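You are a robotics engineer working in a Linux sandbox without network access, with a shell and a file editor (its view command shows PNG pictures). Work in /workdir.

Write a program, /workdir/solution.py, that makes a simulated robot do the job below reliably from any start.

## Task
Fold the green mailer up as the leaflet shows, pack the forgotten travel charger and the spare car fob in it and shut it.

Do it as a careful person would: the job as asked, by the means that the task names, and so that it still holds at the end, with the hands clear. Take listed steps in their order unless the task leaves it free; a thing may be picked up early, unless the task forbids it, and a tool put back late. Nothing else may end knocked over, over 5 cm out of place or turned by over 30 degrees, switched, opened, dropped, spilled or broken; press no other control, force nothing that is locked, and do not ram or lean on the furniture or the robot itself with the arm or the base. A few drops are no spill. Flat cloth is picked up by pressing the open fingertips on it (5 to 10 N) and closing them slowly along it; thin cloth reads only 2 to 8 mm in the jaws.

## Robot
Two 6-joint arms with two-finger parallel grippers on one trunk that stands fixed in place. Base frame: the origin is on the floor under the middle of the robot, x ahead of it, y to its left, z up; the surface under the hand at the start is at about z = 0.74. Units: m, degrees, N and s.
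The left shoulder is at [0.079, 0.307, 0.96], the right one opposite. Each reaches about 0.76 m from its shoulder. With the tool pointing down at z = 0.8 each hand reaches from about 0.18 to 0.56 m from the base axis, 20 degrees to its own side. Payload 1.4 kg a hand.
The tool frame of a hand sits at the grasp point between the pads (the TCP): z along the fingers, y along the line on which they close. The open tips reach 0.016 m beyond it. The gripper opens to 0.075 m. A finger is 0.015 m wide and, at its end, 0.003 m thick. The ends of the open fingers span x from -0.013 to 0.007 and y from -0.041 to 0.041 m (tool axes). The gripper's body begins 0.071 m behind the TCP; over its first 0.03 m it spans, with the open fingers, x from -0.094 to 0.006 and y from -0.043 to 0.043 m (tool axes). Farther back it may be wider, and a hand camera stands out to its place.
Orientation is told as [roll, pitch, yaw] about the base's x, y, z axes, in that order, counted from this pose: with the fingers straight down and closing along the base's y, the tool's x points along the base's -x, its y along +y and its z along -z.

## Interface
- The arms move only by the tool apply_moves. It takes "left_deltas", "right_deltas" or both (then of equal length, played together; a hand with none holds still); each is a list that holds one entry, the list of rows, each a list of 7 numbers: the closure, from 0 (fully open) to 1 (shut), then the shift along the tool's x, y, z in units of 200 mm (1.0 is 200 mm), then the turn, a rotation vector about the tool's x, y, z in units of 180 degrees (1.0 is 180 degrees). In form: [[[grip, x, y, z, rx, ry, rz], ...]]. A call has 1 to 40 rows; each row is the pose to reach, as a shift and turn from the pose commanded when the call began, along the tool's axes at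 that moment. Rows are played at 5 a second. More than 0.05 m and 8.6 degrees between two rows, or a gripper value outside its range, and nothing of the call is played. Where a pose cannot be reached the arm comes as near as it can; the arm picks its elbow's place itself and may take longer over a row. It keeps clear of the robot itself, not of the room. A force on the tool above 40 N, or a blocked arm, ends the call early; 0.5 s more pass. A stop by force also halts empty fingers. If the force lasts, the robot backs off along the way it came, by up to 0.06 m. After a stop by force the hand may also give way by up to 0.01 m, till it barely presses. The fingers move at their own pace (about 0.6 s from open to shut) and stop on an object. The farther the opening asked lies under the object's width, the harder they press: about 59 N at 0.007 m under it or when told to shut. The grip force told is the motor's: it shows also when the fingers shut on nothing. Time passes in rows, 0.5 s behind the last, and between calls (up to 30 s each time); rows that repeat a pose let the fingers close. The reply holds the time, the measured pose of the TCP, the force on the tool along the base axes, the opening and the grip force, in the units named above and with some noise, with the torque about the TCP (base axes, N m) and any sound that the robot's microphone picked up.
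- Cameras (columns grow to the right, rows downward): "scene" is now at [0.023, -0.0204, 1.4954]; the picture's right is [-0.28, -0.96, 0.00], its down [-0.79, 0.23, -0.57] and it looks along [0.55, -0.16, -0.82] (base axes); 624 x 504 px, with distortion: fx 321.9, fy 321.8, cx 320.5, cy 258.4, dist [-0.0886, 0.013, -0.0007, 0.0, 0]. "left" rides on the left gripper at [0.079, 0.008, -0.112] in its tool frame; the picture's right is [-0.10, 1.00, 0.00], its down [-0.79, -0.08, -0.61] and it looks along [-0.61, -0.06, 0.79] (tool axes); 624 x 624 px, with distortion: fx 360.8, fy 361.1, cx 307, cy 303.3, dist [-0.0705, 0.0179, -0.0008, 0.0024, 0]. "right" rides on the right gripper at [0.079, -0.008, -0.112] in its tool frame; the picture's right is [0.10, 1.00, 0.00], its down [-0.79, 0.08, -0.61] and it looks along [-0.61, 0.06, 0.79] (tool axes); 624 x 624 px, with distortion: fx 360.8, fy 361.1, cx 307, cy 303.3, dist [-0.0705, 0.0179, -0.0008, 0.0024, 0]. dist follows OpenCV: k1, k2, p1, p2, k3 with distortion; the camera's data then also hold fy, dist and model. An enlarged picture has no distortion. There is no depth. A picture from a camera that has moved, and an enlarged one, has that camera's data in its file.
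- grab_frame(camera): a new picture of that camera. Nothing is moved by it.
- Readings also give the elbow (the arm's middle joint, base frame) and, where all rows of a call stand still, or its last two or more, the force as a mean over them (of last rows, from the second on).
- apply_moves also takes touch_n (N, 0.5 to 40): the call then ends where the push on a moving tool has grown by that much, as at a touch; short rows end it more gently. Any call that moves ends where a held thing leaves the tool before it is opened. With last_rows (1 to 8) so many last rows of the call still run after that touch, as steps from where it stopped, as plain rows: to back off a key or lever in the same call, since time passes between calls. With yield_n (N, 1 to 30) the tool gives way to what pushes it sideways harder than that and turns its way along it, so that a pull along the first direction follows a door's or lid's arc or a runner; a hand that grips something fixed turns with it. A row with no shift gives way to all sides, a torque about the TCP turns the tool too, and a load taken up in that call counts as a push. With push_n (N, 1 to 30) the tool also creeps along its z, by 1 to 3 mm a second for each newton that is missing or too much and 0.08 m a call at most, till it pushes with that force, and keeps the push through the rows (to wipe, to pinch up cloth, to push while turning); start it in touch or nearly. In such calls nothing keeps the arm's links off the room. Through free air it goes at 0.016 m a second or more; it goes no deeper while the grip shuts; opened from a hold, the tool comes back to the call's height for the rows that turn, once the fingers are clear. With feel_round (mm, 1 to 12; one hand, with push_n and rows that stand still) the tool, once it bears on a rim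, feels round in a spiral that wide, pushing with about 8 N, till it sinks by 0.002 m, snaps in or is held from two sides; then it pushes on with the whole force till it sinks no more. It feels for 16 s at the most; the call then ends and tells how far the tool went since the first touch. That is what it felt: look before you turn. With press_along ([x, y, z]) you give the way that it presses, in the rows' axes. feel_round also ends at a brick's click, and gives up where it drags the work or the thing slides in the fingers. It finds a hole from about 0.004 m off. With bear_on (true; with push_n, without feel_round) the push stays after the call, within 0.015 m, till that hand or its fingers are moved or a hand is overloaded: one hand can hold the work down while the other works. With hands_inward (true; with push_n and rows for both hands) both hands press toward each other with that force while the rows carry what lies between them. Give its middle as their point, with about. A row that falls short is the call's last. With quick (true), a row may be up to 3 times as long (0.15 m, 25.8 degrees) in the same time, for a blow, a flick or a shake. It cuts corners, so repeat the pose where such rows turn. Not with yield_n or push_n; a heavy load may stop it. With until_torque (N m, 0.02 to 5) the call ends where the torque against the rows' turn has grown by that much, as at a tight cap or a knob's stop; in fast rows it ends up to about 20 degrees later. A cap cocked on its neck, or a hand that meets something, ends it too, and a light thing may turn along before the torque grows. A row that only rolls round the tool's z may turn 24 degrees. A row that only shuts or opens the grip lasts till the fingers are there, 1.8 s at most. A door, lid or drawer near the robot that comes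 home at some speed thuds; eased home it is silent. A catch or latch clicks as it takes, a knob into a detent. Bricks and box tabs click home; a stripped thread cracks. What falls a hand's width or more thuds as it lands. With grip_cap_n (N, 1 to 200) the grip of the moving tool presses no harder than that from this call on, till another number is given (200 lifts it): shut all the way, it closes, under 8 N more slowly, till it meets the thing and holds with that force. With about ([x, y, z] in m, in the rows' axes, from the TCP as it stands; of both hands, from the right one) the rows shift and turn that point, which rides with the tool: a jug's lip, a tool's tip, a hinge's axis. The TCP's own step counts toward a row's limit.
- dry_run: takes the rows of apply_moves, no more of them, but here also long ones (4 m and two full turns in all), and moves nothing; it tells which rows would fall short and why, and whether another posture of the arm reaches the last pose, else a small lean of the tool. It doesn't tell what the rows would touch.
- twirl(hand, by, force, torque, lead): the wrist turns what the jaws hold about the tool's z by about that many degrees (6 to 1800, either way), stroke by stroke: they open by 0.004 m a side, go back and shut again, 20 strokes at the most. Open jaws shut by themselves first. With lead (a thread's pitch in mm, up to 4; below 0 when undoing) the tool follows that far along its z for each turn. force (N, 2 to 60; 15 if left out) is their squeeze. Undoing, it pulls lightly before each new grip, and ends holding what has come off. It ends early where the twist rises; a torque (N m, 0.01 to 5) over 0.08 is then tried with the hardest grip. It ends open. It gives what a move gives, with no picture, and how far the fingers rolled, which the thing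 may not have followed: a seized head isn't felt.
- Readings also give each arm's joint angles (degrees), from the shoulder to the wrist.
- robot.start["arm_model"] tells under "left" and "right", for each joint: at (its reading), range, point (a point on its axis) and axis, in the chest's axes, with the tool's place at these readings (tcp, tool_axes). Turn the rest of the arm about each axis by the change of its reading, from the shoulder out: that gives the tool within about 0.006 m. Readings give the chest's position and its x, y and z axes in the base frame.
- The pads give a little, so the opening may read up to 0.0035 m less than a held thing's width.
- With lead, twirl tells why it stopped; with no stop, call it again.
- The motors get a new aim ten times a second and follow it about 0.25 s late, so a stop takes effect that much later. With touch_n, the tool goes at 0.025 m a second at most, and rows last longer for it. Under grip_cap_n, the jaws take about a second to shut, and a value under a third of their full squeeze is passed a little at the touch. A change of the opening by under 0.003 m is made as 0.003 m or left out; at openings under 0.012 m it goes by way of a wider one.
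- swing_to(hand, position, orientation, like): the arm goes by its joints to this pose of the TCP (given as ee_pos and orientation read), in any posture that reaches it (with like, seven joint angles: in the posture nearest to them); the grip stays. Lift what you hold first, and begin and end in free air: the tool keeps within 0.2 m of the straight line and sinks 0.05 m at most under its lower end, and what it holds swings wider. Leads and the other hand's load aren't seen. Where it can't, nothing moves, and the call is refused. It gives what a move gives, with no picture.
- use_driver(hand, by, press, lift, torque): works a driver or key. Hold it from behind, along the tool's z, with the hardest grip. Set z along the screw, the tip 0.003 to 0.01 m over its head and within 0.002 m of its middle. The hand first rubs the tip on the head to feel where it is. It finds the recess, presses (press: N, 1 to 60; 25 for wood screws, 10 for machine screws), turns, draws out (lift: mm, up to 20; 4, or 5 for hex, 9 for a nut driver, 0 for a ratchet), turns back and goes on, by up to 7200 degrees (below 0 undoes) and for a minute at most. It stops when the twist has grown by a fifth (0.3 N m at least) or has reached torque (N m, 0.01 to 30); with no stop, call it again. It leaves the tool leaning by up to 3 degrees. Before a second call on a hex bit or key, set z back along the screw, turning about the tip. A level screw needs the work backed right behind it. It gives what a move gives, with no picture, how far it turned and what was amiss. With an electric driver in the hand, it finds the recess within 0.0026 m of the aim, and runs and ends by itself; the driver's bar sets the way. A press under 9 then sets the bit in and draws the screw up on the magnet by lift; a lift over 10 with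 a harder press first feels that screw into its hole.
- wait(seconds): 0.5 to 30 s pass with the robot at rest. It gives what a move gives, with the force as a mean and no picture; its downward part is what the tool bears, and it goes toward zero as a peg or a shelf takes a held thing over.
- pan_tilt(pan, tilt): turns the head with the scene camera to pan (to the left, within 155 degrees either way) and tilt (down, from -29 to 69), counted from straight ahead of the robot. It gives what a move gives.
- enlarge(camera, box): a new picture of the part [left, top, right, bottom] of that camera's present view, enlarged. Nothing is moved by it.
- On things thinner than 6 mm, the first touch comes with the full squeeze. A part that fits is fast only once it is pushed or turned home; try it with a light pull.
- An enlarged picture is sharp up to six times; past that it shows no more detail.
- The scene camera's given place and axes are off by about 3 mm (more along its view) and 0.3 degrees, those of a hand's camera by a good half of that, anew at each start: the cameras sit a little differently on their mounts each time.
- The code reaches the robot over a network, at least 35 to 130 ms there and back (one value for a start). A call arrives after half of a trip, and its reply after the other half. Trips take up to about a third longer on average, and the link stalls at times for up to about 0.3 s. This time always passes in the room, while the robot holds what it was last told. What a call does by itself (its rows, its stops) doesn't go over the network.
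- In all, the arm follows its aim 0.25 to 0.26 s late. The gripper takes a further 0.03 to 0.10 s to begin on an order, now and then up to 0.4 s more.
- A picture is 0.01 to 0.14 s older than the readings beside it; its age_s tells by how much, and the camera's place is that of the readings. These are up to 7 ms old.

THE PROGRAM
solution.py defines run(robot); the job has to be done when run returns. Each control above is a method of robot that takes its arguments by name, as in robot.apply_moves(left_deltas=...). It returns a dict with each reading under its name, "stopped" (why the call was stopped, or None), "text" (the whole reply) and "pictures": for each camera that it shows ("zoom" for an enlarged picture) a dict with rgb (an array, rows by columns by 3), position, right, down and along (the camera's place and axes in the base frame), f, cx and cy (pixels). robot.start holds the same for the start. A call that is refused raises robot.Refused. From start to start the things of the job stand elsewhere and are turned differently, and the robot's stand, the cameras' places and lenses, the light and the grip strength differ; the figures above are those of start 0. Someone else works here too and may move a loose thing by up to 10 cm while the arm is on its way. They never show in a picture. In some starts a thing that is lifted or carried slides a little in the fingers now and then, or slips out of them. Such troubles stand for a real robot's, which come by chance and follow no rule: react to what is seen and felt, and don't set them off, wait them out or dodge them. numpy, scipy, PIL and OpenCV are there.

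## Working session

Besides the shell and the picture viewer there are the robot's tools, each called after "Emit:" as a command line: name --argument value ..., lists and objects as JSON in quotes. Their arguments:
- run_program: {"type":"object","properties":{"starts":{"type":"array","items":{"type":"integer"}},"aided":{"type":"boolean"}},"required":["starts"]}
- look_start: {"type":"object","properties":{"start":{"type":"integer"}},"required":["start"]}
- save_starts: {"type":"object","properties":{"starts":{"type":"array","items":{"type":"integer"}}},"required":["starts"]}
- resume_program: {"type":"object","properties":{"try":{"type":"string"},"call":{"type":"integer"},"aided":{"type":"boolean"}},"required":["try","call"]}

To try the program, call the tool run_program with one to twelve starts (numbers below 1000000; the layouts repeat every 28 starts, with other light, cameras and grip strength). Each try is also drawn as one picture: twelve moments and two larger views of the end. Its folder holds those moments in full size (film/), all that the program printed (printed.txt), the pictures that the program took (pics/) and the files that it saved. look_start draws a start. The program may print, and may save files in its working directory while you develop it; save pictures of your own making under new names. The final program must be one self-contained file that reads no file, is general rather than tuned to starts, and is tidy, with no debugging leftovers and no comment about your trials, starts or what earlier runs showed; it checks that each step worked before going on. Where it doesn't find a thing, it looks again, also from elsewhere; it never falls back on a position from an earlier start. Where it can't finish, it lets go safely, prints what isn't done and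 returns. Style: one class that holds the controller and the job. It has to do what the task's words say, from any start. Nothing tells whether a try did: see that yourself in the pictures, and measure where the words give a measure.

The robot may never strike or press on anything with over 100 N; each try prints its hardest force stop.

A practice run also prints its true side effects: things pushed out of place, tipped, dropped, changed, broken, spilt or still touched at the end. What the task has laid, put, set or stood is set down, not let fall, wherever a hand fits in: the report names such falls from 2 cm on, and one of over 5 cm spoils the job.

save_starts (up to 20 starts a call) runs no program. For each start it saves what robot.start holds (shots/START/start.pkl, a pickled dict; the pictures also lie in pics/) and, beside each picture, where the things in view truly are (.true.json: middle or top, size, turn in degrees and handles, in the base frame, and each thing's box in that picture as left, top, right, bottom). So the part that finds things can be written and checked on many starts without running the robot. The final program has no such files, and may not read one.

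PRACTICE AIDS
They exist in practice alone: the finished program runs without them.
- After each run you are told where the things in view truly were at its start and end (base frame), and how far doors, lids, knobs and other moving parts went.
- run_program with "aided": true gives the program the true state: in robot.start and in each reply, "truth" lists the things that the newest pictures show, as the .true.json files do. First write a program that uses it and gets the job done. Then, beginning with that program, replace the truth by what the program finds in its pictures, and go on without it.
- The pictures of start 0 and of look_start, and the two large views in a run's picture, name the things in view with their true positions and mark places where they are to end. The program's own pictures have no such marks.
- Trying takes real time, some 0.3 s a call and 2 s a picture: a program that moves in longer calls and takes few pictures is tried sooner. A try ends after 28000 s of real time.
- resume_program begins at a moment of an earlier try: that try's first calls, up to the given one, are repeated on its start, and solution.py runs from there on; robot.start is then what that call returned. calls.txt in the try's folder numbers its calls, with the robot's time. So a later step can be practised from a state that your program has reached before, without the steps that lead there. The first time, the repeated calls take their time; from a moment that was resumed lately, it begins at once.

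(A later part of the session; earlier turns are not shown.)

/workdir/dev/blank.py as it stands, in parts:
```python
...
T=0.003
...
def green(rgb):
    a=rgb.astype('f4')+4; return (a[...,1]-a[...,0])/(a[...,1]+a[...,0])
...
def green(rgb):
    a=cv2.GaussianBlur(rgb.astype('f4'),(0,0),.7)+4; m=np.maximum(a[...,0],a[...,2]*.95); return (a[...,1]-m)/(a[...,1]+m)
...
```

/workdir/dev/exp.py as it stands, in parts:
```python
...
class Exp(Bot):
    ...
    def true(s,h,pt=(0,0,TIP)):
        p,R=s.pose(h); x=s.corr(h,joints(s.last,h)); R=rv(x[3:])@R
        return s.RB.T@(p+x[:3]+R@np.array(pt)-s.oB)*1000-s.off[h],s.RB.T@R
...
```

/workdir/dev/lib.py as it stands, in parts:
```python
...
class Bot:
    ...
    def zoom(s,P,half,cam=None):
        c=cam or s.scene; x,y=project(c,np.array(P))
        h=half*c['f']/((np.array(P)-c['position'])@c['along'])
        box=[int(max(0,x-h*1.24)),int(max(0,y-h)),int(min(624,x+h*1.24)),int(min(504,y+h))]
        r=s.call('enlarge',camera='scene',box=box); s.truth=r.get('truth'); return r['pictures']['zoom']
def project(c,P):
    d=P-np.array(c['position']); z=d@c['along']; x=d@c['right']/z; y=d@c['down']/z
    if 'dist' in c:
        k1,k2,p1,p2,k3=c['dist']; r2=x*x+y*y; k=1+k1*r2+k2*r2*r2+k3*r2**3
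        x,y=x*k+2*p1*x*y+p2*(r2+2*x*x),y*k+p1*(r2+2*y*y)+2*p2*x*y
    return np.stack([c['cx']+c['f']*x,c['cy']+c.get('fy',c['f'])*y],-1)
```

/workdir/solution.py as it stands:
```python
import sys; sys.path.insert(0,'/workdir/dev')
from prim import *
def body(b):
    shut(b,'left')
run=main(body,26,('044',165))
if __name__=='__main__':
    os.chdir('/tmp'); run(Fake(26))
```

View /workdir/tmp/m0.png

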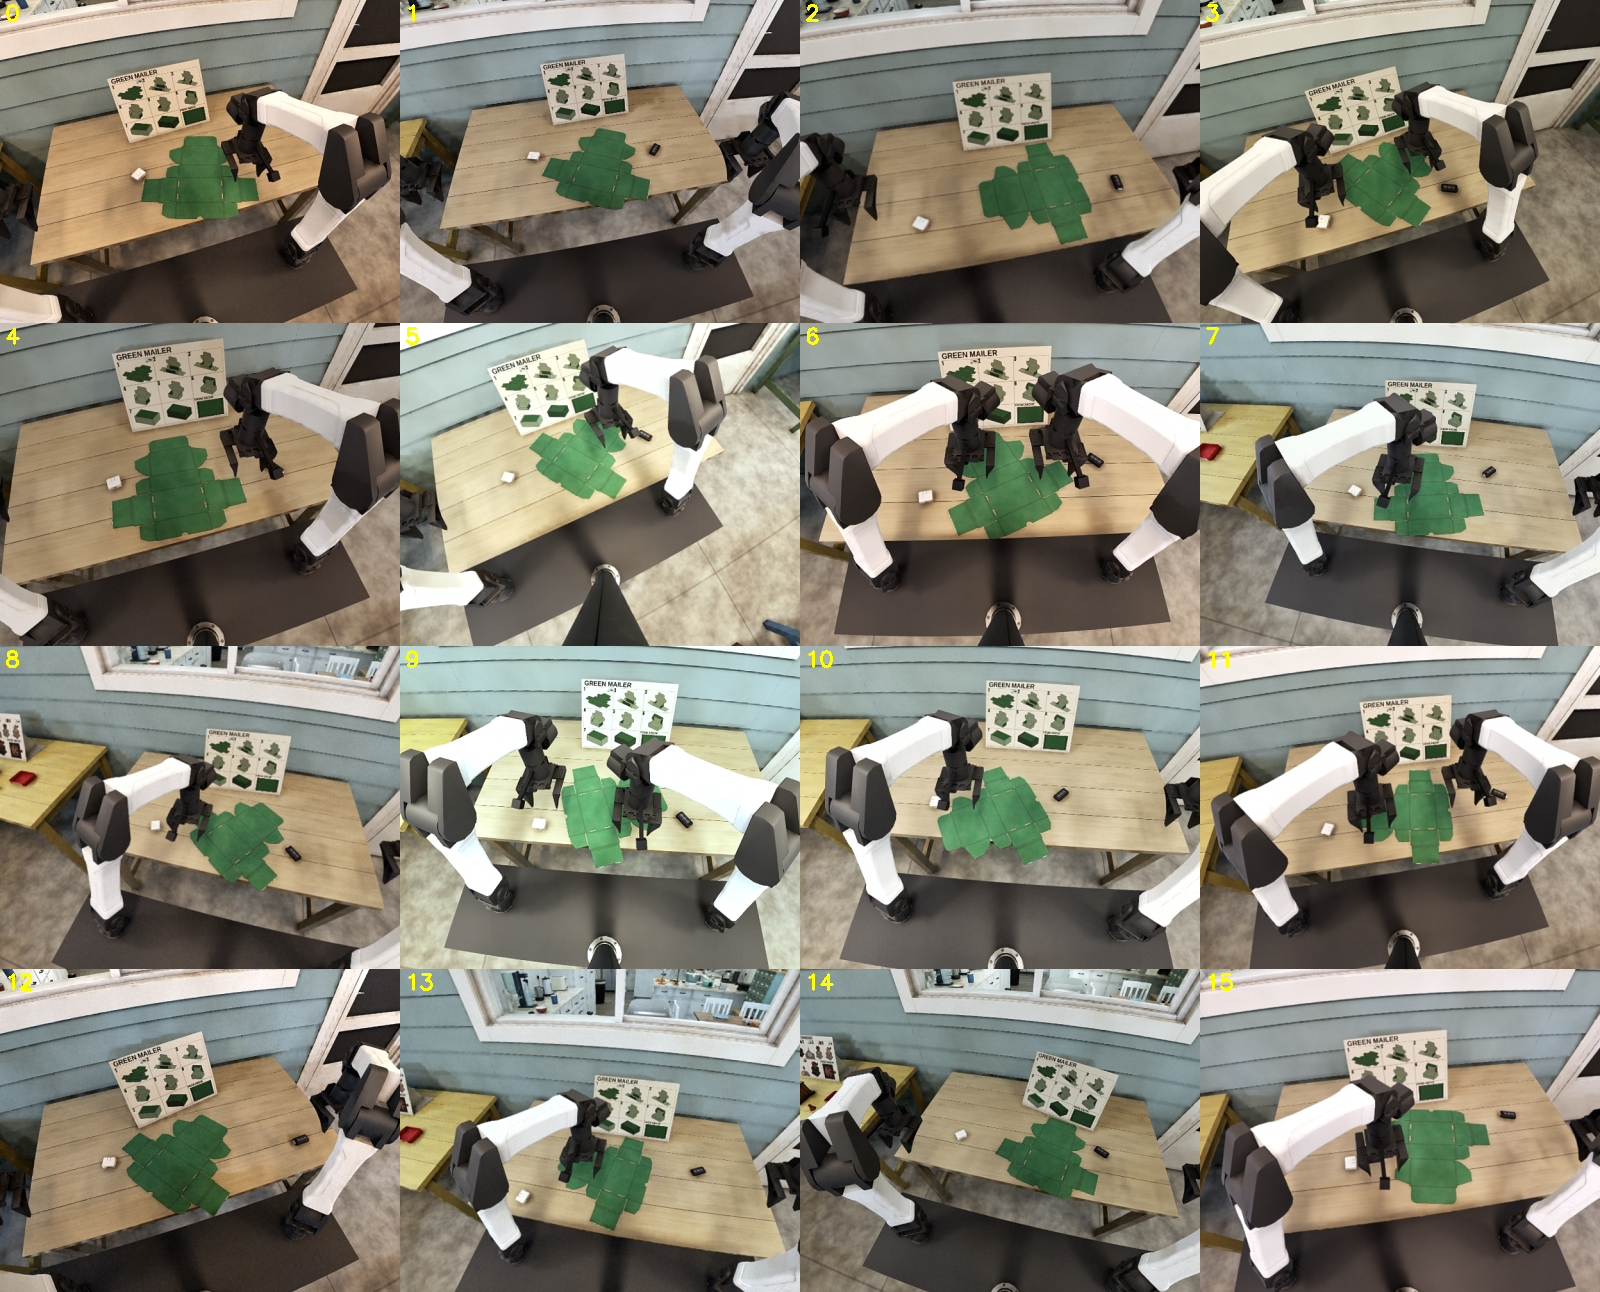

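View /workdir/tmp/m1.png

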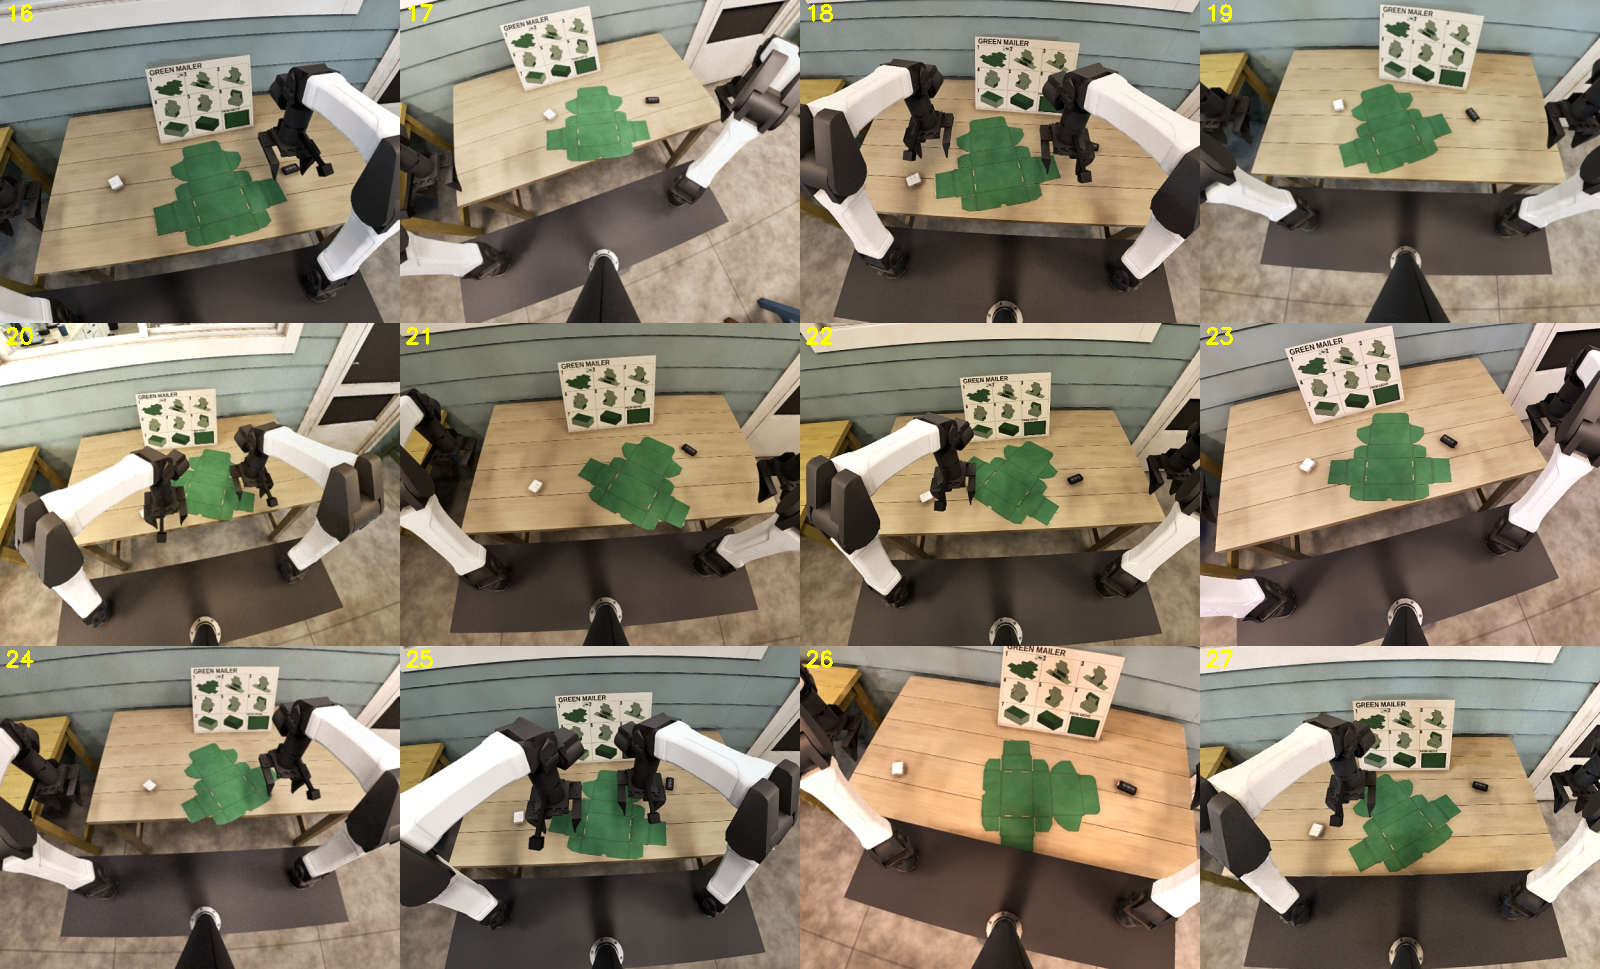

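```bash
cd /workdir; ls runs/0{26,33,34,37,38,40,41,42,44,46,48}_start26/pics/*zoom.png; python3 - <<'E'
import cv2,numpy as np,glob
f=[sorted(glob.glob(f'runs/{r}_start26/pics/*zoom.png'))[i] for r,i in (('033',-1),('034',-1),('040',-1),('041',0),('041',-1),('044',0),('044',-1),('048',0),('048',-1))]
ims=[cv2.imread(x) for x in f]; print([i.shape for i in ims])
ims=[cv2.resize(i,(540,436),interpolation=cv2.INTER_AREA) for i in ims]
cv2.imwrite('tmp/a.png',np.vstack([np.hstack(ims[i:i+3]) for i in range(0,9,3)]))
E
cat runs/048_start26/pics/$(ls runs/048_start26/pics | grep zoom.json | tail -1)
```

```text
runs/026_start26/pics/025_zoom.png
runs/033_start26/pics/027_zoom.png
runs/033_start26/pics/087_zoom.png
runs/034_start26/pics/090_zoom.png
runs/034_start26/pics/106_zoom.png
runs/037_start26/pics/131_zoom.png
runs/038_start26/pics/135_zoom.png
runs/038_start26/pics/137_zoom.png
runs/041_start26/pics/154_zoom.png
runs/044_start26/pics/187_zoom.png
runs/044_start26/pics/203_zoom.png
runs/044_start26/pics/209_zoom.png
runs/046_start26/pics/226_zoom.png
runs/048_start26/pics/212_zoom.png
runs/048_start26/pics/228_zoom.png
runs/048_start26/pics/235_zoom.png
{"position": [0.0102, 0.0132, 1.4816], "right": [0.2288, -0.9735, 0.0], "down": [-0.8985, -0.2112, -0.3848], "along": [0.3746, 0.0881, -0.923], "f": 1359.7, "cx": 121.0, "cy": 358.9, "age_s": 0.038}ls: cannot access 'runs/040_start26/pics/*zoom.png': No such file or directory
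ls: cannot access 'runs/042_start26/pics/*zoom.png': No such file or directory
Traceback (most recent call last):
  File "<stdin>", line 2, in <module>
IndexError: list index out of range
```

View /workdir/tmp/a.png

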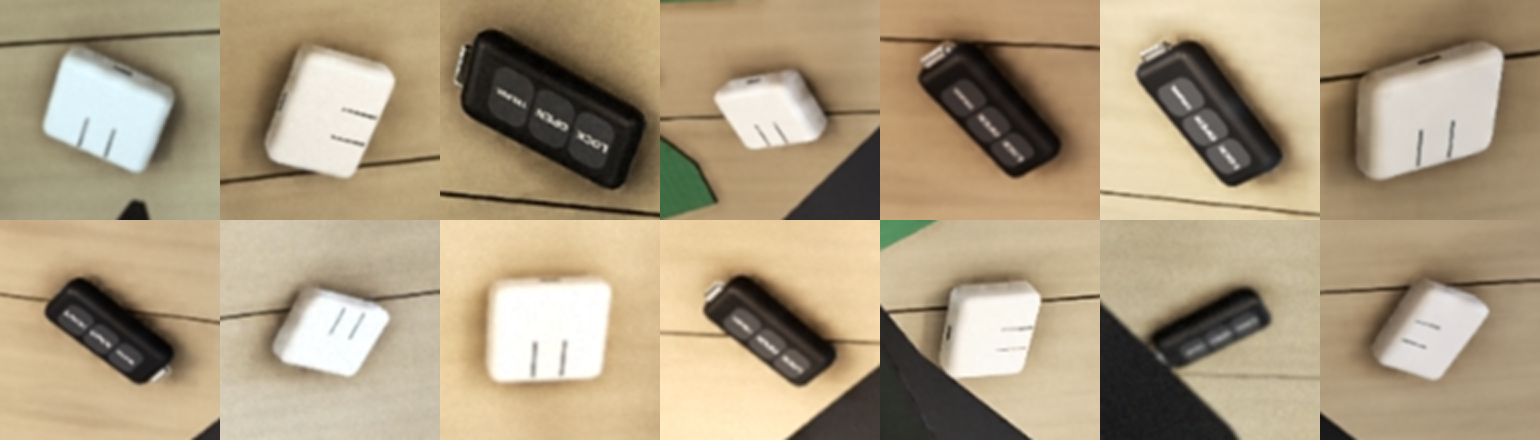

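```bash
cd /workdir; python3 - <<'E'
import cv2,numpy as np,glob
f=[glob.glob(f'runs/{r}_start26/pics/{i}_zoom.png')[0] for r,i in (('033','087'),('034','106'),('038','135'),('038','137'),('041','154'),('044','187'),('044','209'),('048','228'),('048','235'))]
ims=[cv2.imread(x) for x in f]; print([i.shape for i in ims])
ims=[cv2.resize(i,(540,436),interpolation=cv2.INTER_AREA) for i in ims]
cv2.imwrite('tmp/a.png',np.vstack([np.hstack(ims[i:i+3]) for i in range(0,9,3)]))
E
```

```text
[(503, 624, 3), (503, 624, 3), (503, 624, 3), (503, 624, 3), (503, 624, 3), (503, 624, 3), (503, 624, 3), (503, 624, 3), (503, 624, 3)]
```

View /workdir/tmp/a.png

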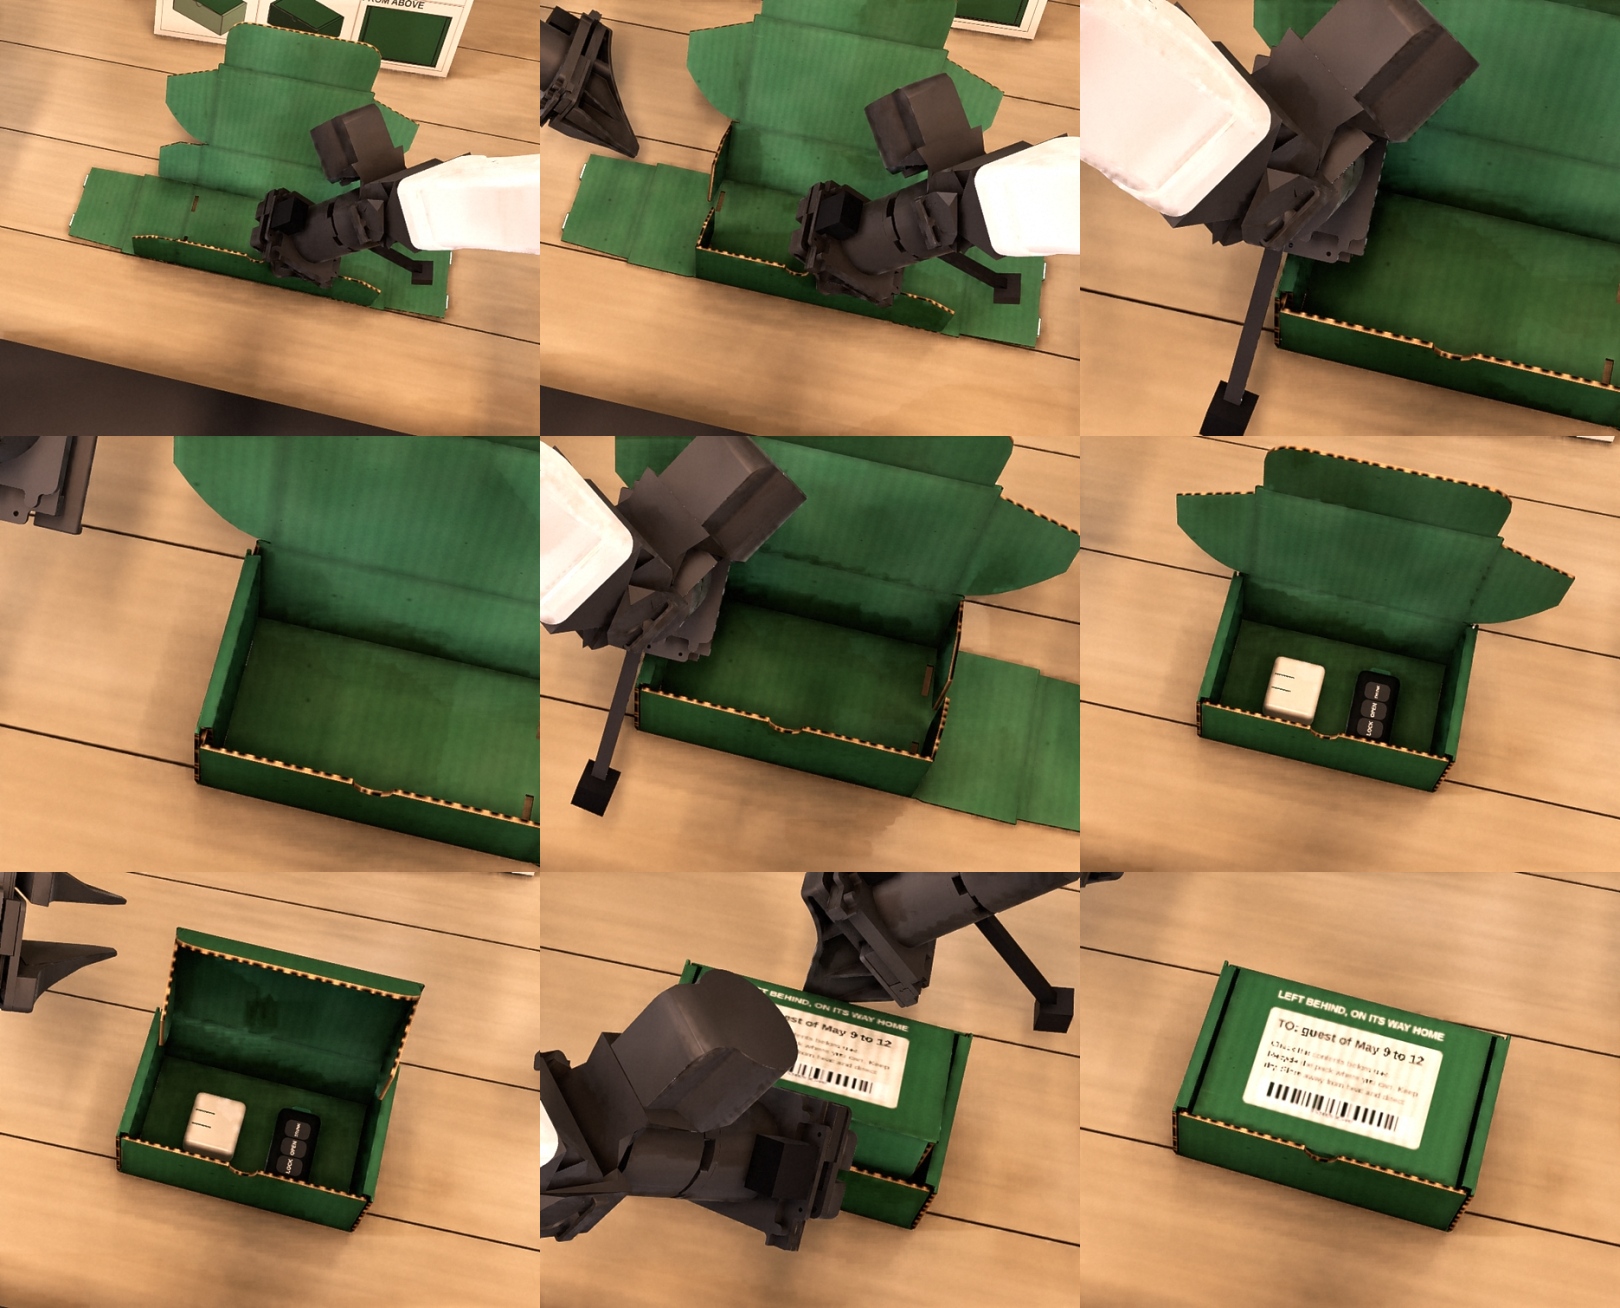

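```bash
cd /workdir
cat > tmp/c1.py <<'E'
import sys; sys.path.insert(0,'/workdir/dev')
from blank import *; import json
for k in range(0,28):
    st=pickle.load(open(f'shots/{k}/start.pkl','rb')); c=st['pictures']['scene']; T={t['name']:t for t in json.load(open(f'shots/{k}/pics/000_scene.true.json'))['things']}
    im=cv2.blur(c['rgb'],(3,3)); g=green(c['rgb'])
    def px(P): 
        x=project(c,np.array(P)).round().astype(int); x=x[(x[:,0]>0)&(x[:,0]<624)&(x[:,1]>0)&(x[:,1]<504)]; return im[x[:,1],x[:,0]].astype(float),g[x[:,1],x[:,0]]
    G=np.array([(x,y,.74) for x in np.arange(.36,.62,.01) for y in np.arange(-.45,.45,.01)]); v,gg=px(G)
    w=lambda v:(v[...,0]-v[...,2])/(v[...,0]+v[...,2]+8)
    wood=v[(gg<.08)&(v[:,0]>90)]; card=v[gg>.08]
    ch=px([np.array(T['forgotten travel charger']['centre'])+[0,0,.01]])[0] if 'forgotten travel charger' in T else np.zeros((1,3))
    pl=np.median(px(np.array([(.08,y,.76) for y in np.arange(-.2,.2,.01)]))[0],0)
    print(k,'wood',np.median(wood,0),np.percentile(w(wood),[20,50,90]).round(2),'g',np.percentile(gg[(gg<.08)&(v[:,0]>90)],[50,90]).round(2),'card',np.median(card,0),np.percentile(gg[gg>.08],[10,50]).round(2),'chg',ch[0],w(ch).round(2),'plate',pl,w(pl).round(2),c['f'])
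for k in (4,26): print({h:(np.degrees(z[:6]).round(1),(z[6:9]*1000).round(1)) for h,z in pickle.load(open(f'dev/cal{k}.pkl','rb')).items()})
print(st['text'][:1500]); print({k:v for k,v in st['arm_model']['right'].items()}); print(st.keys())
E
python3 tmp/c1.py; sed -n '3,$p' runs/037_start26/solution.py;  sed -n '3,$p' runs/038_start26/solution.py; cut -c1-200 runs/037_start26/printed.txt runs/038_start26/printed.txt runs/041_start26/printed.txt
```

```text
0 wood [191. 153. 110.] [0.25 0.26 0.27] g [-0.11 -0.09] card [63. 96. 55.] [0.18 0.21] chg [250. 233. 217.] [0.07] plate [61.  48.5 40. ] 0.19 321.9
1 wood [177. 155. 124.] [0.16 0.17 0.2 ] g [-0.07 -0.06] card [53. 91. 58.] [0.22 0.23] chg [235. 229. 225.] [0.02] plate [47.5 41.  39. ] 0.09 308.2
2 wood [155. 134. 102.] [0.18 0.2  0.21] g [-0.07 -0.06] card [56. 94. 58.] [0.22 0.24] chg [226. 224. 221.] [0.01] plate [54.  46.5 43.5] 0.1 335.4
3 wood [174. 150. 109.] [0.21 0.22 0.23] g [-0.07 -0.06] card [ 58. 101.  59.] [0.2  0.25] chg [250. 243. 225.] [0.05] plate [57.5 51.5 44. ] 0.12 309.5
4 wood [165. 140. 107.] [0.19 0.2  0.23] g [-0.08 -0.06] card [55. 90. 54.] [0.2  0.23] chg [217. 208. 197.] [0.05] plate [55. 45. 39.] 0.16 363.5
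5 wood [228. 217. 178.] [0.1  0.12 0.14] g [-0.02 -0.02] card [ 92. 153.  98.] [0.19 0.23] chg [255. 255. 255.] [0.] plate [92.5 84.5 75. ] 0.1 291.9
6 wood [193. 166. 129.] [0.18 0.19 0.21] g [-0.07 -0.06] card [ 74. 117.  74.] [0.19 0.23] chg [247. 235. 227.] [0.04] plate [71. 60. 54.] 0.13 348.3
7 wood [192. 180. 151.] [0.11 0.12 0.14] g [-0.03 -0.03] card [ 70. 124.  84.] [0.18 0.21] chg [242. 244. 240.] [0.] plate [70.5 66.  63. ] 0.05 294.3
8 wood [188. 166. 128.] [0.17 0.18 0.21] g [-0.06 -0.05] card [ 64.  107.   67.5] [0.2  0.24] chg [245. 240. 233.] [0.02] plate [66.5 59.  54. ] 0.1 313.3
9 wood [223. 225. 186.] [0.   0.09 0.12] g [0.   0.01] card [102. 174. 115.] [0.17 0.22] chg [255. 255. 255.] [0.] plate [101.5  98.   89. ] 0.06 330.0
10 wood [209. 194. 161.] [0.12 0.13 0.15] g [-0.04 -0.03] card [ 82. 139.  93.] [0.2  0.22] chg [254. 254. 252.] [0.] plate [87.  81.5 77. ] 0.06 331.7
11 wood [187. 162. 128.] [0.14 0.18 0.2 ] g [-0.07 -0.02] card [ 75.5 120.   76.5] [0.19 0.23] chg [241. 234. 228.] [0.03] plate [63.  54.5 48.5] 0.12 305.3
12 wood [168. 144. 111.] [0.18 0.2  0.23] g [-0.08 -0.06] card [48. 84. 51.] [0.22 0.24] chg [232. 220. 212.] [0.04] plate [42. 35. 31.] 0.14 330.4
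13 wood [184. 168. 134.] [0.14 0.15 0.17] g [-0.04 -0.04] card [ 59. 106.  69.] [0.18 0.23] chg [248. 250. 246.] [0.] plate [65.5 60.  55.5] 0.08 289.6
14 wood [167. 151. 119.] [0.15 0.16 0.19] g [-0.05 -0.04] card [50. 90. 57.] [0.22 0.24] chg [225. 228. 226.] [-0.] plate [50.  47.  43.5] 0.06 289.8
15 wood [193. 169. 139.] [0.02 0.16 0.18] g [-0.07 -0.02] card [ 76. 121.  79.] [0.19 0.22] chg [246. 237. 235.] [0.02] plate [71.5 60.5 57. ] 0.11 342.9
16 wood [163. 143. 113.] [0.16 0.17 0.19] g [-0.06 -0.05] card [ 60. 103.  66.] [0.22 0.23] chg [225. 222. 220.] [0.01] plate [58.5 52.  49. ] 0.08 366.2
17 wood [220. 203. 173.] [0.11 0.12 0.14] g [-0.04 -0.04] card [101. 155. 104.] [0.18 0.21] chg [245. 247. 250.] [-0.01] plate [93.5 83.  79.5] 0.08 295.6
18 wood [175. 148. 112.] [0.19 0.21 0.23] g [-0.08 -0.07] card [ 66. 107.  65.] [0.2  0.23] chg [216. 203. 191.] [0.06] plate [64.  53.5 46. ] 0.15 345.1
19 wood [206. 187. 150.] [0.14 0.15 0.17] g [-0.05 -0.04] card [ 70. 118.  75.] [0.21 0.24] chg [250. 253. 249.] [0.] plate [75.  66.5 59.5] 0.11 312.0
20 wood [226.  201.  151.5] [0.05 0.19 0.23] g [-0.06 -0.02] card [ 93. 141.  82.] [0.17 0.2 ] chg [59. 48. 38.] [0.2] plate [82.  67.5 54.5] 0.19 286.0
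21 wood [177. 148. 106.] [0.22 0.24 0.26] g [-0.09 -0.07] card [ 62. 101.  58.] [0.2  0.22] chg [241. 233. 218.] [0.05] plate [62. 53. 46.] 0.14 315.0
22 wood [191. 162. 116.] [0.22 0.24 0.26] g [-0.08 -0.07] card [ 67. 108.  62.] [0.2  0.23] chg [236. 224. 205.] [0.07] plate [67. 58. 49.] 0.15 312.8
23 wood [220.  188.5 153. ] [0.16 0.17 0.2 ] g [-0.07 -0.07] card [ 79. 120.  78.] [0.18 0.2 ] chg [255. 255. 255.] [0.] plate [86.5 71.  67. ] 0.12 346.0
24 wood [202. 177. 142.] [0.15 0.17 0.19] g [-0.07 -0.05] card [ 84. 129.  84.] [0.19 0.21] chg [253. 243. 233.] [0.04] plate [77.  67.5 64.5] 0.08 298.1
25 wood [169. 147. 115.] [0.17 0.18 0.2 ] g [-0.07 -0.06] card [ 59. 101.  64.] [0.19 0.23] chg [225. 221. 216.] [0.02] plate [61.5 56.  53.5] 0.07 317.0
26 wood [235. 182. 134.] [0.25 0.27 0.29] g [-0.12 -0.11] card [ 79. 116.  68.] [0.16 0.18] chg [254. 255. 249.] [0.01] plate [84.5 64.  54. ] 0.21 360.0
27 wood [199. 171. 131.] [0.19 0.2  0.22] g [-0.07 -0.06] card [ 68. 112.  70.] [0.2  0.23] chg [249. 235. 219.] [0.06] plate [65.5 55.  48. ] 0.14 323.0
{'left': (array([-1.5,  4.3, -6.7,  8.8,  0.6, -1.3]), array([ 0.1, -0.2,  0.5])), 'right': (array([ 0.4, -2. ,  2.9, -2.8,  0.3,  2.5]), array([ 3.2,  0.7, -3.6]))}
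{'left': (array([-1.1, -0.2,  0.7, -0.4, -0.8,  3.1]), array([ 1.3, -0.9, -0.2])), 'right': (array([ 0.3,  1.3, -2.1,  2.6,  2. , -0.8]), array([0.3, 0. , 0.4]))}
t: 0.0
left_ee_pos: [0.3063, 0.1302, 0.9892]
left_orientation: [-0.3, 0.2, -0.1]
left_ft_force: [-0.3, -0.8, -0.6]
left_torque: [0.01, 0.0, -0.02]
left_grip_width: 0.0749
left_grip_force: 0.1
left_joint angles: [30.1, 14.2, 0.0, 86.5, 79.4, 89.6, 30.1]
left_elbow: [0.133, 0.2572, 1.216]
right_ee_pos: [0.3222, -0.5349, 0.9517]
right_orientation: [-0.7, 0.1, -0.1]
right_ft_force: [-0.9, -0.3, -0.4]
right_torque: [0.02, 0.02, -0.03]
right_grip_width: 0.0749
right_grip_force: 0.0
right_joint angles: [-37.2, 25.1, 0.0, 80.2, 74.3, 90.6, -37.2]
right_elbow: [0.1651, -0.3801, 1.199]
chest position: [-0.0001, 0.0, 0.9601]
chest axes: [[1.0, -0.0002, 0.0], [0.0002, 1.0, 0.0], [0.0, 0.0, 1.0]]
head pan, tilt: [-1.4, 59.9]
{'at': [-37.23, 25.15, 0.0, 80.22, 74.26, 90.61, -37.17], 'range': [[-148.0, 173.0], [-88.0, 118.0], [0.0, 0.0], [2.0, 175.0], [-88.0, 88.0], [2.0, 178.0], [-118.0, 118.0]], 'point': [[0.06, -0.3, -0.0409], [0.0759, -0.3121, 0.0], [0.0759, -0.3121, 0.0], [0.1653, -0.38, 0.239], [0.366, -0.5325, 0.2319], [0.3978, -0.5567, 0.1582], [0.3663, -0.5333, 0.1226]], 'axis': [[0.0, 0.0, 1.0], [0.6051, 0.7962, 0.0], [0.0, 0.0, 0.0], [0.6051, 0.7962, 0.0], [0.6051, 0.7962, 0.0], [-0.7962, 0.6051, -0.0066], [-0.0012, -0.0125, -0.9999]], 'slides': [False, False, False, False, False, False, False], 'tcp': [0.3222, -0.5349, -0.0083], 'tool_axes': [[-1.0, 0.0012, 0.0011], [0.0012, 0.9999, -0.0125], [-0.0012, -0.0125, -0.9999]]}
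dict_keys(['stopped', 'text', 't', 'left_ee_pos', 'left_orientation', 'left_ft_force', 'left_torque', 'left_grip_width', 'left_grip_force', 'left_joint angles', 'left_elbow', 'right_ee_pos', 'right_orientation', 'right_ft_force', 'right_torque', 'right_grip_width', 'right_grip_force', 'right_joint angles', 'right_elbow', 'chest position', 'chest axes', 'head pan, tilt', 'pictures', 'arm_model'])
def body(b):
    b.fix(); h='left'; zoom=lambda: b.zoom(b.oB+A(0,.07,.05),.12)
    b.go(right=[lidW(84,F=(0,0,-5),lid=-4)],v=.06); b.say('held'); b.expect(B=84,L=-4); b.fix()
    G=side_up(b,h,lidW(84,F=(0,0,-5),lid=-4),35); b.expect(LO=90,LT=45,LI=45)
    b.go(right=[lidW(92,F=(0,-2,-7),lid=-6)],v=.06); b.say('upright'); b.expect(B=90)
    G([((90,46,44),52,12,75,1.1),((90,57,55),52,8,75,1.3)],v=.06); b.say('202',[h])
    G([((90,68,66),52,4,55,1.5)],v=.06); b.say('224',[h]); b.expect(LO=90,LT=90,LI=90); b.grab(h)
    G([((90,80,78),52,0,32,1.5)],v=.06); b.say('248',[h])
    G([((90,90,90),52,0,9,0)],v=.06); b.say('270',[h])
    b.smooth=0; W=rollW((90,90,90),52,0,9,sig=35); sgo(b,h,[(W[0],W[1],1,W[3])]); b.say('squeeze',[h]); print(b.last[h+'_grip_width']); b.grab(h)
    sgo(b,h,[(W[0],W[1],.3,W[3])]*2+[(W[0]+70*Z,W[1],.3,W[3])]); b.say('off',[h]); zoom()
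run=main(body,26,('036',86))
if __name__=='__main__':
    os.chdir('/tmp'); run(Fake(26))
def body(b):
    h='left'; zoom=lambda: b.zoom(b.oB+A(0,.07,.05),.12)
    W=rollW((90,90,90),52,0,9,sig=35)
    for cap in (18,30,200):
        sgo(b,h,[(W[0],W[1],1,W[3])],grip_cap_n=cap); b.say('squeeze',[h]); print(b.last[h+'_grip_width'],b.last[h+'_grip_force'])
    b.grab(h)
    b.go(right=[lidW(84,0,lid=-2,dv=0)]*2+[lidW(84,0,back=85),((230,20,170),tool(0,sig=45),0)],v=.15); b.say('released'); zoom()
    sgo(b,h,[(W[0],W[1],.5,W[3])]*2+[(W[0]+70*Z,W[1],.5,W[3]),((200,0,150),W[1],.5)]); b.say('off',[h]); zoom()
run=main(body,26,('037',99))
if __name__=='__main__':
    os.chdir('/tmp'); run(Fake(26))
[88 t160 w6] held r[75,79,114] e[1,6,-5] F[0,2,5] | box[0,0]0 B78 L2 LBE84 LFE93 T5
[89 t161 w10] tilt l[-255,1,41] e[0,1,1] F[0,1,1] r[84,74,117] e[1,1,-3] F[0,2,0] | box[1,-8]0 tilt3 B77 L2 LBE84 RO2 T5
[90 t163 w16] under l[-223,0,4] e[-5,0,-2] F[-4,2,1] | box[2,-7]0 tilt3 B77 L2 LBE84 LFE93 LO1 RO2 T5
[91 t164 w19] down l[-223,0,3] e[-5,0,-3] F[-2,1,1] r[79,74,114] e[5,0,-5] F[2,2,4] | box[4,-9]0 B76 L3 LBE84 LFE93 LI2 LO4 LT3 T5
[92 t166 w27] up55 l[-141,1,111] e[-1,1,-2] F[-1,1,-1] | box[4,-9]0 B76 L3 LBE84 LFE93 LI7 LO60 LT8 T5
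[93 t168 w34] up88 l[-49,1,94] e[-3,1,1] F[-1,-2,2] r[79,74,113] e[5,0,-5] F[0,0,1] | box[5,-9]0 B76 F84 L3 LBE97 LFE103 LI14 LO92 LT48 T5
[94 t169 w39] upright l[-49,1,94] e[-3,1,1] F[-1,-1,1] r[79,60,115] e[5,1,-5] F[3,3,7] | box[5,-9]0 B83 F84 L3 LBE100 LFE101 LI13 LO91 LT49 T5
[95 t171 w44] 202 l[-45,2,57] e[-4,2,3] F[-1,-2,4] | box[4,-9]0 B83 F84 L3 LBE98 LFE100 LI28 LO91 LT82 T5
[96 t172 w48] 224 l[-53,2,38] e[-2,2,2] F[-2,-1,2] | box[4,-9]0 B84 F84 L2 LBE89 LFE90 LI47 LO88 LT88 T5
[98 t173 w53] 248 l[-68,3,25] e[1,3,3] F[-1,-2,3] | box[4,-9]0 B84 F84 L2 LBE90 LFE90 LI61 LO89 LT89 T5
[99 t174 w56] 270 l[-76,5,24] e[12,5,7] F[1,1,3] | box[4,-9]0 B84 F84 L2 LBE89 LFE89 LI64 LO89 LT89 T5
[100 t175 w61] squeeze l[-81,5,22] e[7,5,6] F[-1,-1,3] | box[4,-9]0 B84 F84 L2 LBE89 LFE89 LI77 LO89 LT88 T5
0.0218
[102 t177 w70] off l[-88,-1,83] e[0,-1,-3] F[0,-1,0] | box[3,-9]-1 B84 F84 L1 LBE85 LFE88 LI45 LO64 LT60 T5
[101 t175 w7] squeeze l[-80,5,22] e[8,5,6] F[-1,0,3] | box[4,-9]0 B84 F84 L2 LBE89 LFE90 LI80 LO89 LT86 T5
0.0211 14.5
[102 t176 w10] squeeze l[-81,5,23] e[6,5,6] F[-4,-3,5] | box[4,-9]0 B84 F84 L2 LBE90 LFE90 LI88 LO90 LT79 T5
0.0192 25.0
[103 t177 w13] squeeze l[-85,4,22] e[2,4,6] F[0,-1,2] | box[4,-9]0 B84 F84 L1 LBE90 LFE90 LI110 LO90 LT70 T5
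0.0083 56.0
[105 t179 w24] released l[-86,5,22] e[2,5,6] F[-1,1,2] r[228,20,169] e[-2,0,-1] F[2,3,0] | box[3,-8]0 B83 F84 LBE90 LFE90 LI110 LO90 LT70
[107 t182 w30] off l[-199,2,150] e[1,2,0] F[1,1,0] | box[3,-8]0 LBE90 LFE90 LI110 LO90 LT69
[109 t185 w21] released l[-95,16,23] e[1,3,3] F[-1,0,5] r[230,79,120] e[0,-1,0] F[-2,-4,0] | box[0,0]0 B86 F88 LBE90 LFE90 LI99 LO90 LT81 RW-1
[110 t187 w26] at r[123,78,23] e[0,0,1] F[1,-1,1] | box[0,0]0 B87 LBE90 LFE90 LI99 LO90 LT81 RW-1
[111 t188 w32] 90 r[99,22,20] e[0,0,-2] F[2,1,0] | box[-1,-2]0 B87 LBE90 LFE90 LI99 LO90 LT82 RBE86 RW-1
[112 t190 w37] 140 r[63,35,25] e[0,5,3] F[1,-1,0] | box[-1,-1]0 B87 LBE90 LFE90 LI99 LO90 LT82 RBE147 RW-1
[113 t195 w56] held r[63,35,25] e[0,5,3] F[1,-1,0] | box[-1,-1]0 B87 LBE90 LFE90 LI99 LO90 LT82 RBE147 RW-1
[114 t200 w71] back r[190,-60,89] e[0,0,-1] F[0,-1,0] | box[-1,-1]0 B87 F88 LBE90 LFE90 LI99 LO90 LT82
[115 t201 w77] at r[122,-76,24] e[-1,3,2] F[0,-1,1] | box[-1,-1]0 B87 F88 LBE90 LFE90 LI99 LO90 LT82
[116 t203 w83] 90 r[101,-29,21] e[2,-7,-1] F[1,-2,0] | box[-1,0]0 B87 LBE90 LFE90 LI99 LO90 LT81 RBE86 RFE80
[117 t204 w88] 140 r[66,-32,22] e[-1,-5,0] F[1,0,0] | box[-1,0]0 B87 F89 LBE90 LFE90 LI99 LO90 LT81 RBE86 RFE145
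[118 t210 w105] held r[66,-32,22] e[-1,-5,0] F[1,0,0] | box[-1,0]0 B87 F89 LBE90 LFE90 LI99 LO90 LT81 RBE86 RFE145
[119 t214 w118] back r[230,-20,60] e[0,0,0] F[1,2,0] | box[-1,0]0 B87 F89 LBE90 LFE90 LI99 LO90 LT81
[121 t215 w125] tilt l[-95,16,23] e[1,1,1] F[0,1,3] r[254,0,42] e[-1,0,2] F[-1,-2,1] | box[0,-1]0 tilt3 B87 F89 LBE90 LFE90 LI99 LO90 LT81
[122 t217 w131] under r[221,0,4] e[3,0,-2] F[-1,-2,1] | box[-1,0]0 tilt3 B87 F89 LBE90 LFE90 LI99 LO90 LT81 RI1 RO2 RT1
[123 t218 w134] down l[-94,15,23] e[0,0,1] F[0,1,3] r[221,0,4] e[3,0,-2] F[1,0,0] | box[-1,0]0 B87 F89 LBE90 LFE90 LI99 LO90 LT81 RI3 RO6 RT3
[124 t220 w142] up55 r[141,1,112] e[1,1,-1] F[2,4,-2] | box[-1,0]0 B87 LBE90 LFE90 LI99 LO90 LT82 RBE86 RFE87 RI6 RO62 RT7 RW-1
[125 t222 w148] up88 l[-95,15,23] e[-1,0,0] F[1,0,4] r[51,0,92] e[5,0,-1] F[2,0,3] | box[-1,0]0 B87 LBE90 LFE90 LI99 LO90 LT81 RBE90 RFE90 RI13 RO90 RT57 RW-1
[126 t224 w157] 248 r[67,4,26] e[-1,4,4] F[-3,1,2] | box[0,-1]0 B88 F89 LBE90 LFE90 LI99 LO90 LT81 RBE90 RFE90 RI59 RO90 RT99
[127 t225 w161] squeeze r[82,6,27] e[-6,6,10] F[-2,0,4] | box[-3,2]1 B86 LBE90 LFE90 LI99 LO90 LT81 RBE90 RFE90 RI109 RO90 RT71
0.0086
  !! heard: click, click
[128 t227 w172] seat r[87,7,24] e[1,-4,-1] F[-1,-1,17] | box[-3,2]1 B88 LBE90 LFE90 LI99 LO90 LT81 RBE90 RFE90 RI99 RO90 RT81
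0.0093
stopped in row 2 (right hand): the force on the tool passed its limit at 40 N (the readings are from after the stop); the commanded pose is now the measured one
[129 t228 w176] FAIL l[-98,15,21] e[102,35,-129] F[1,1,1] r[97,-5,11] e[-103,15,-139] F[1,0,2] | box[-3,1]1 B89 LBE90 LFE90 LI99 LO90 LT81 RBE90 RFE90 RI98 RO90 RT81
```

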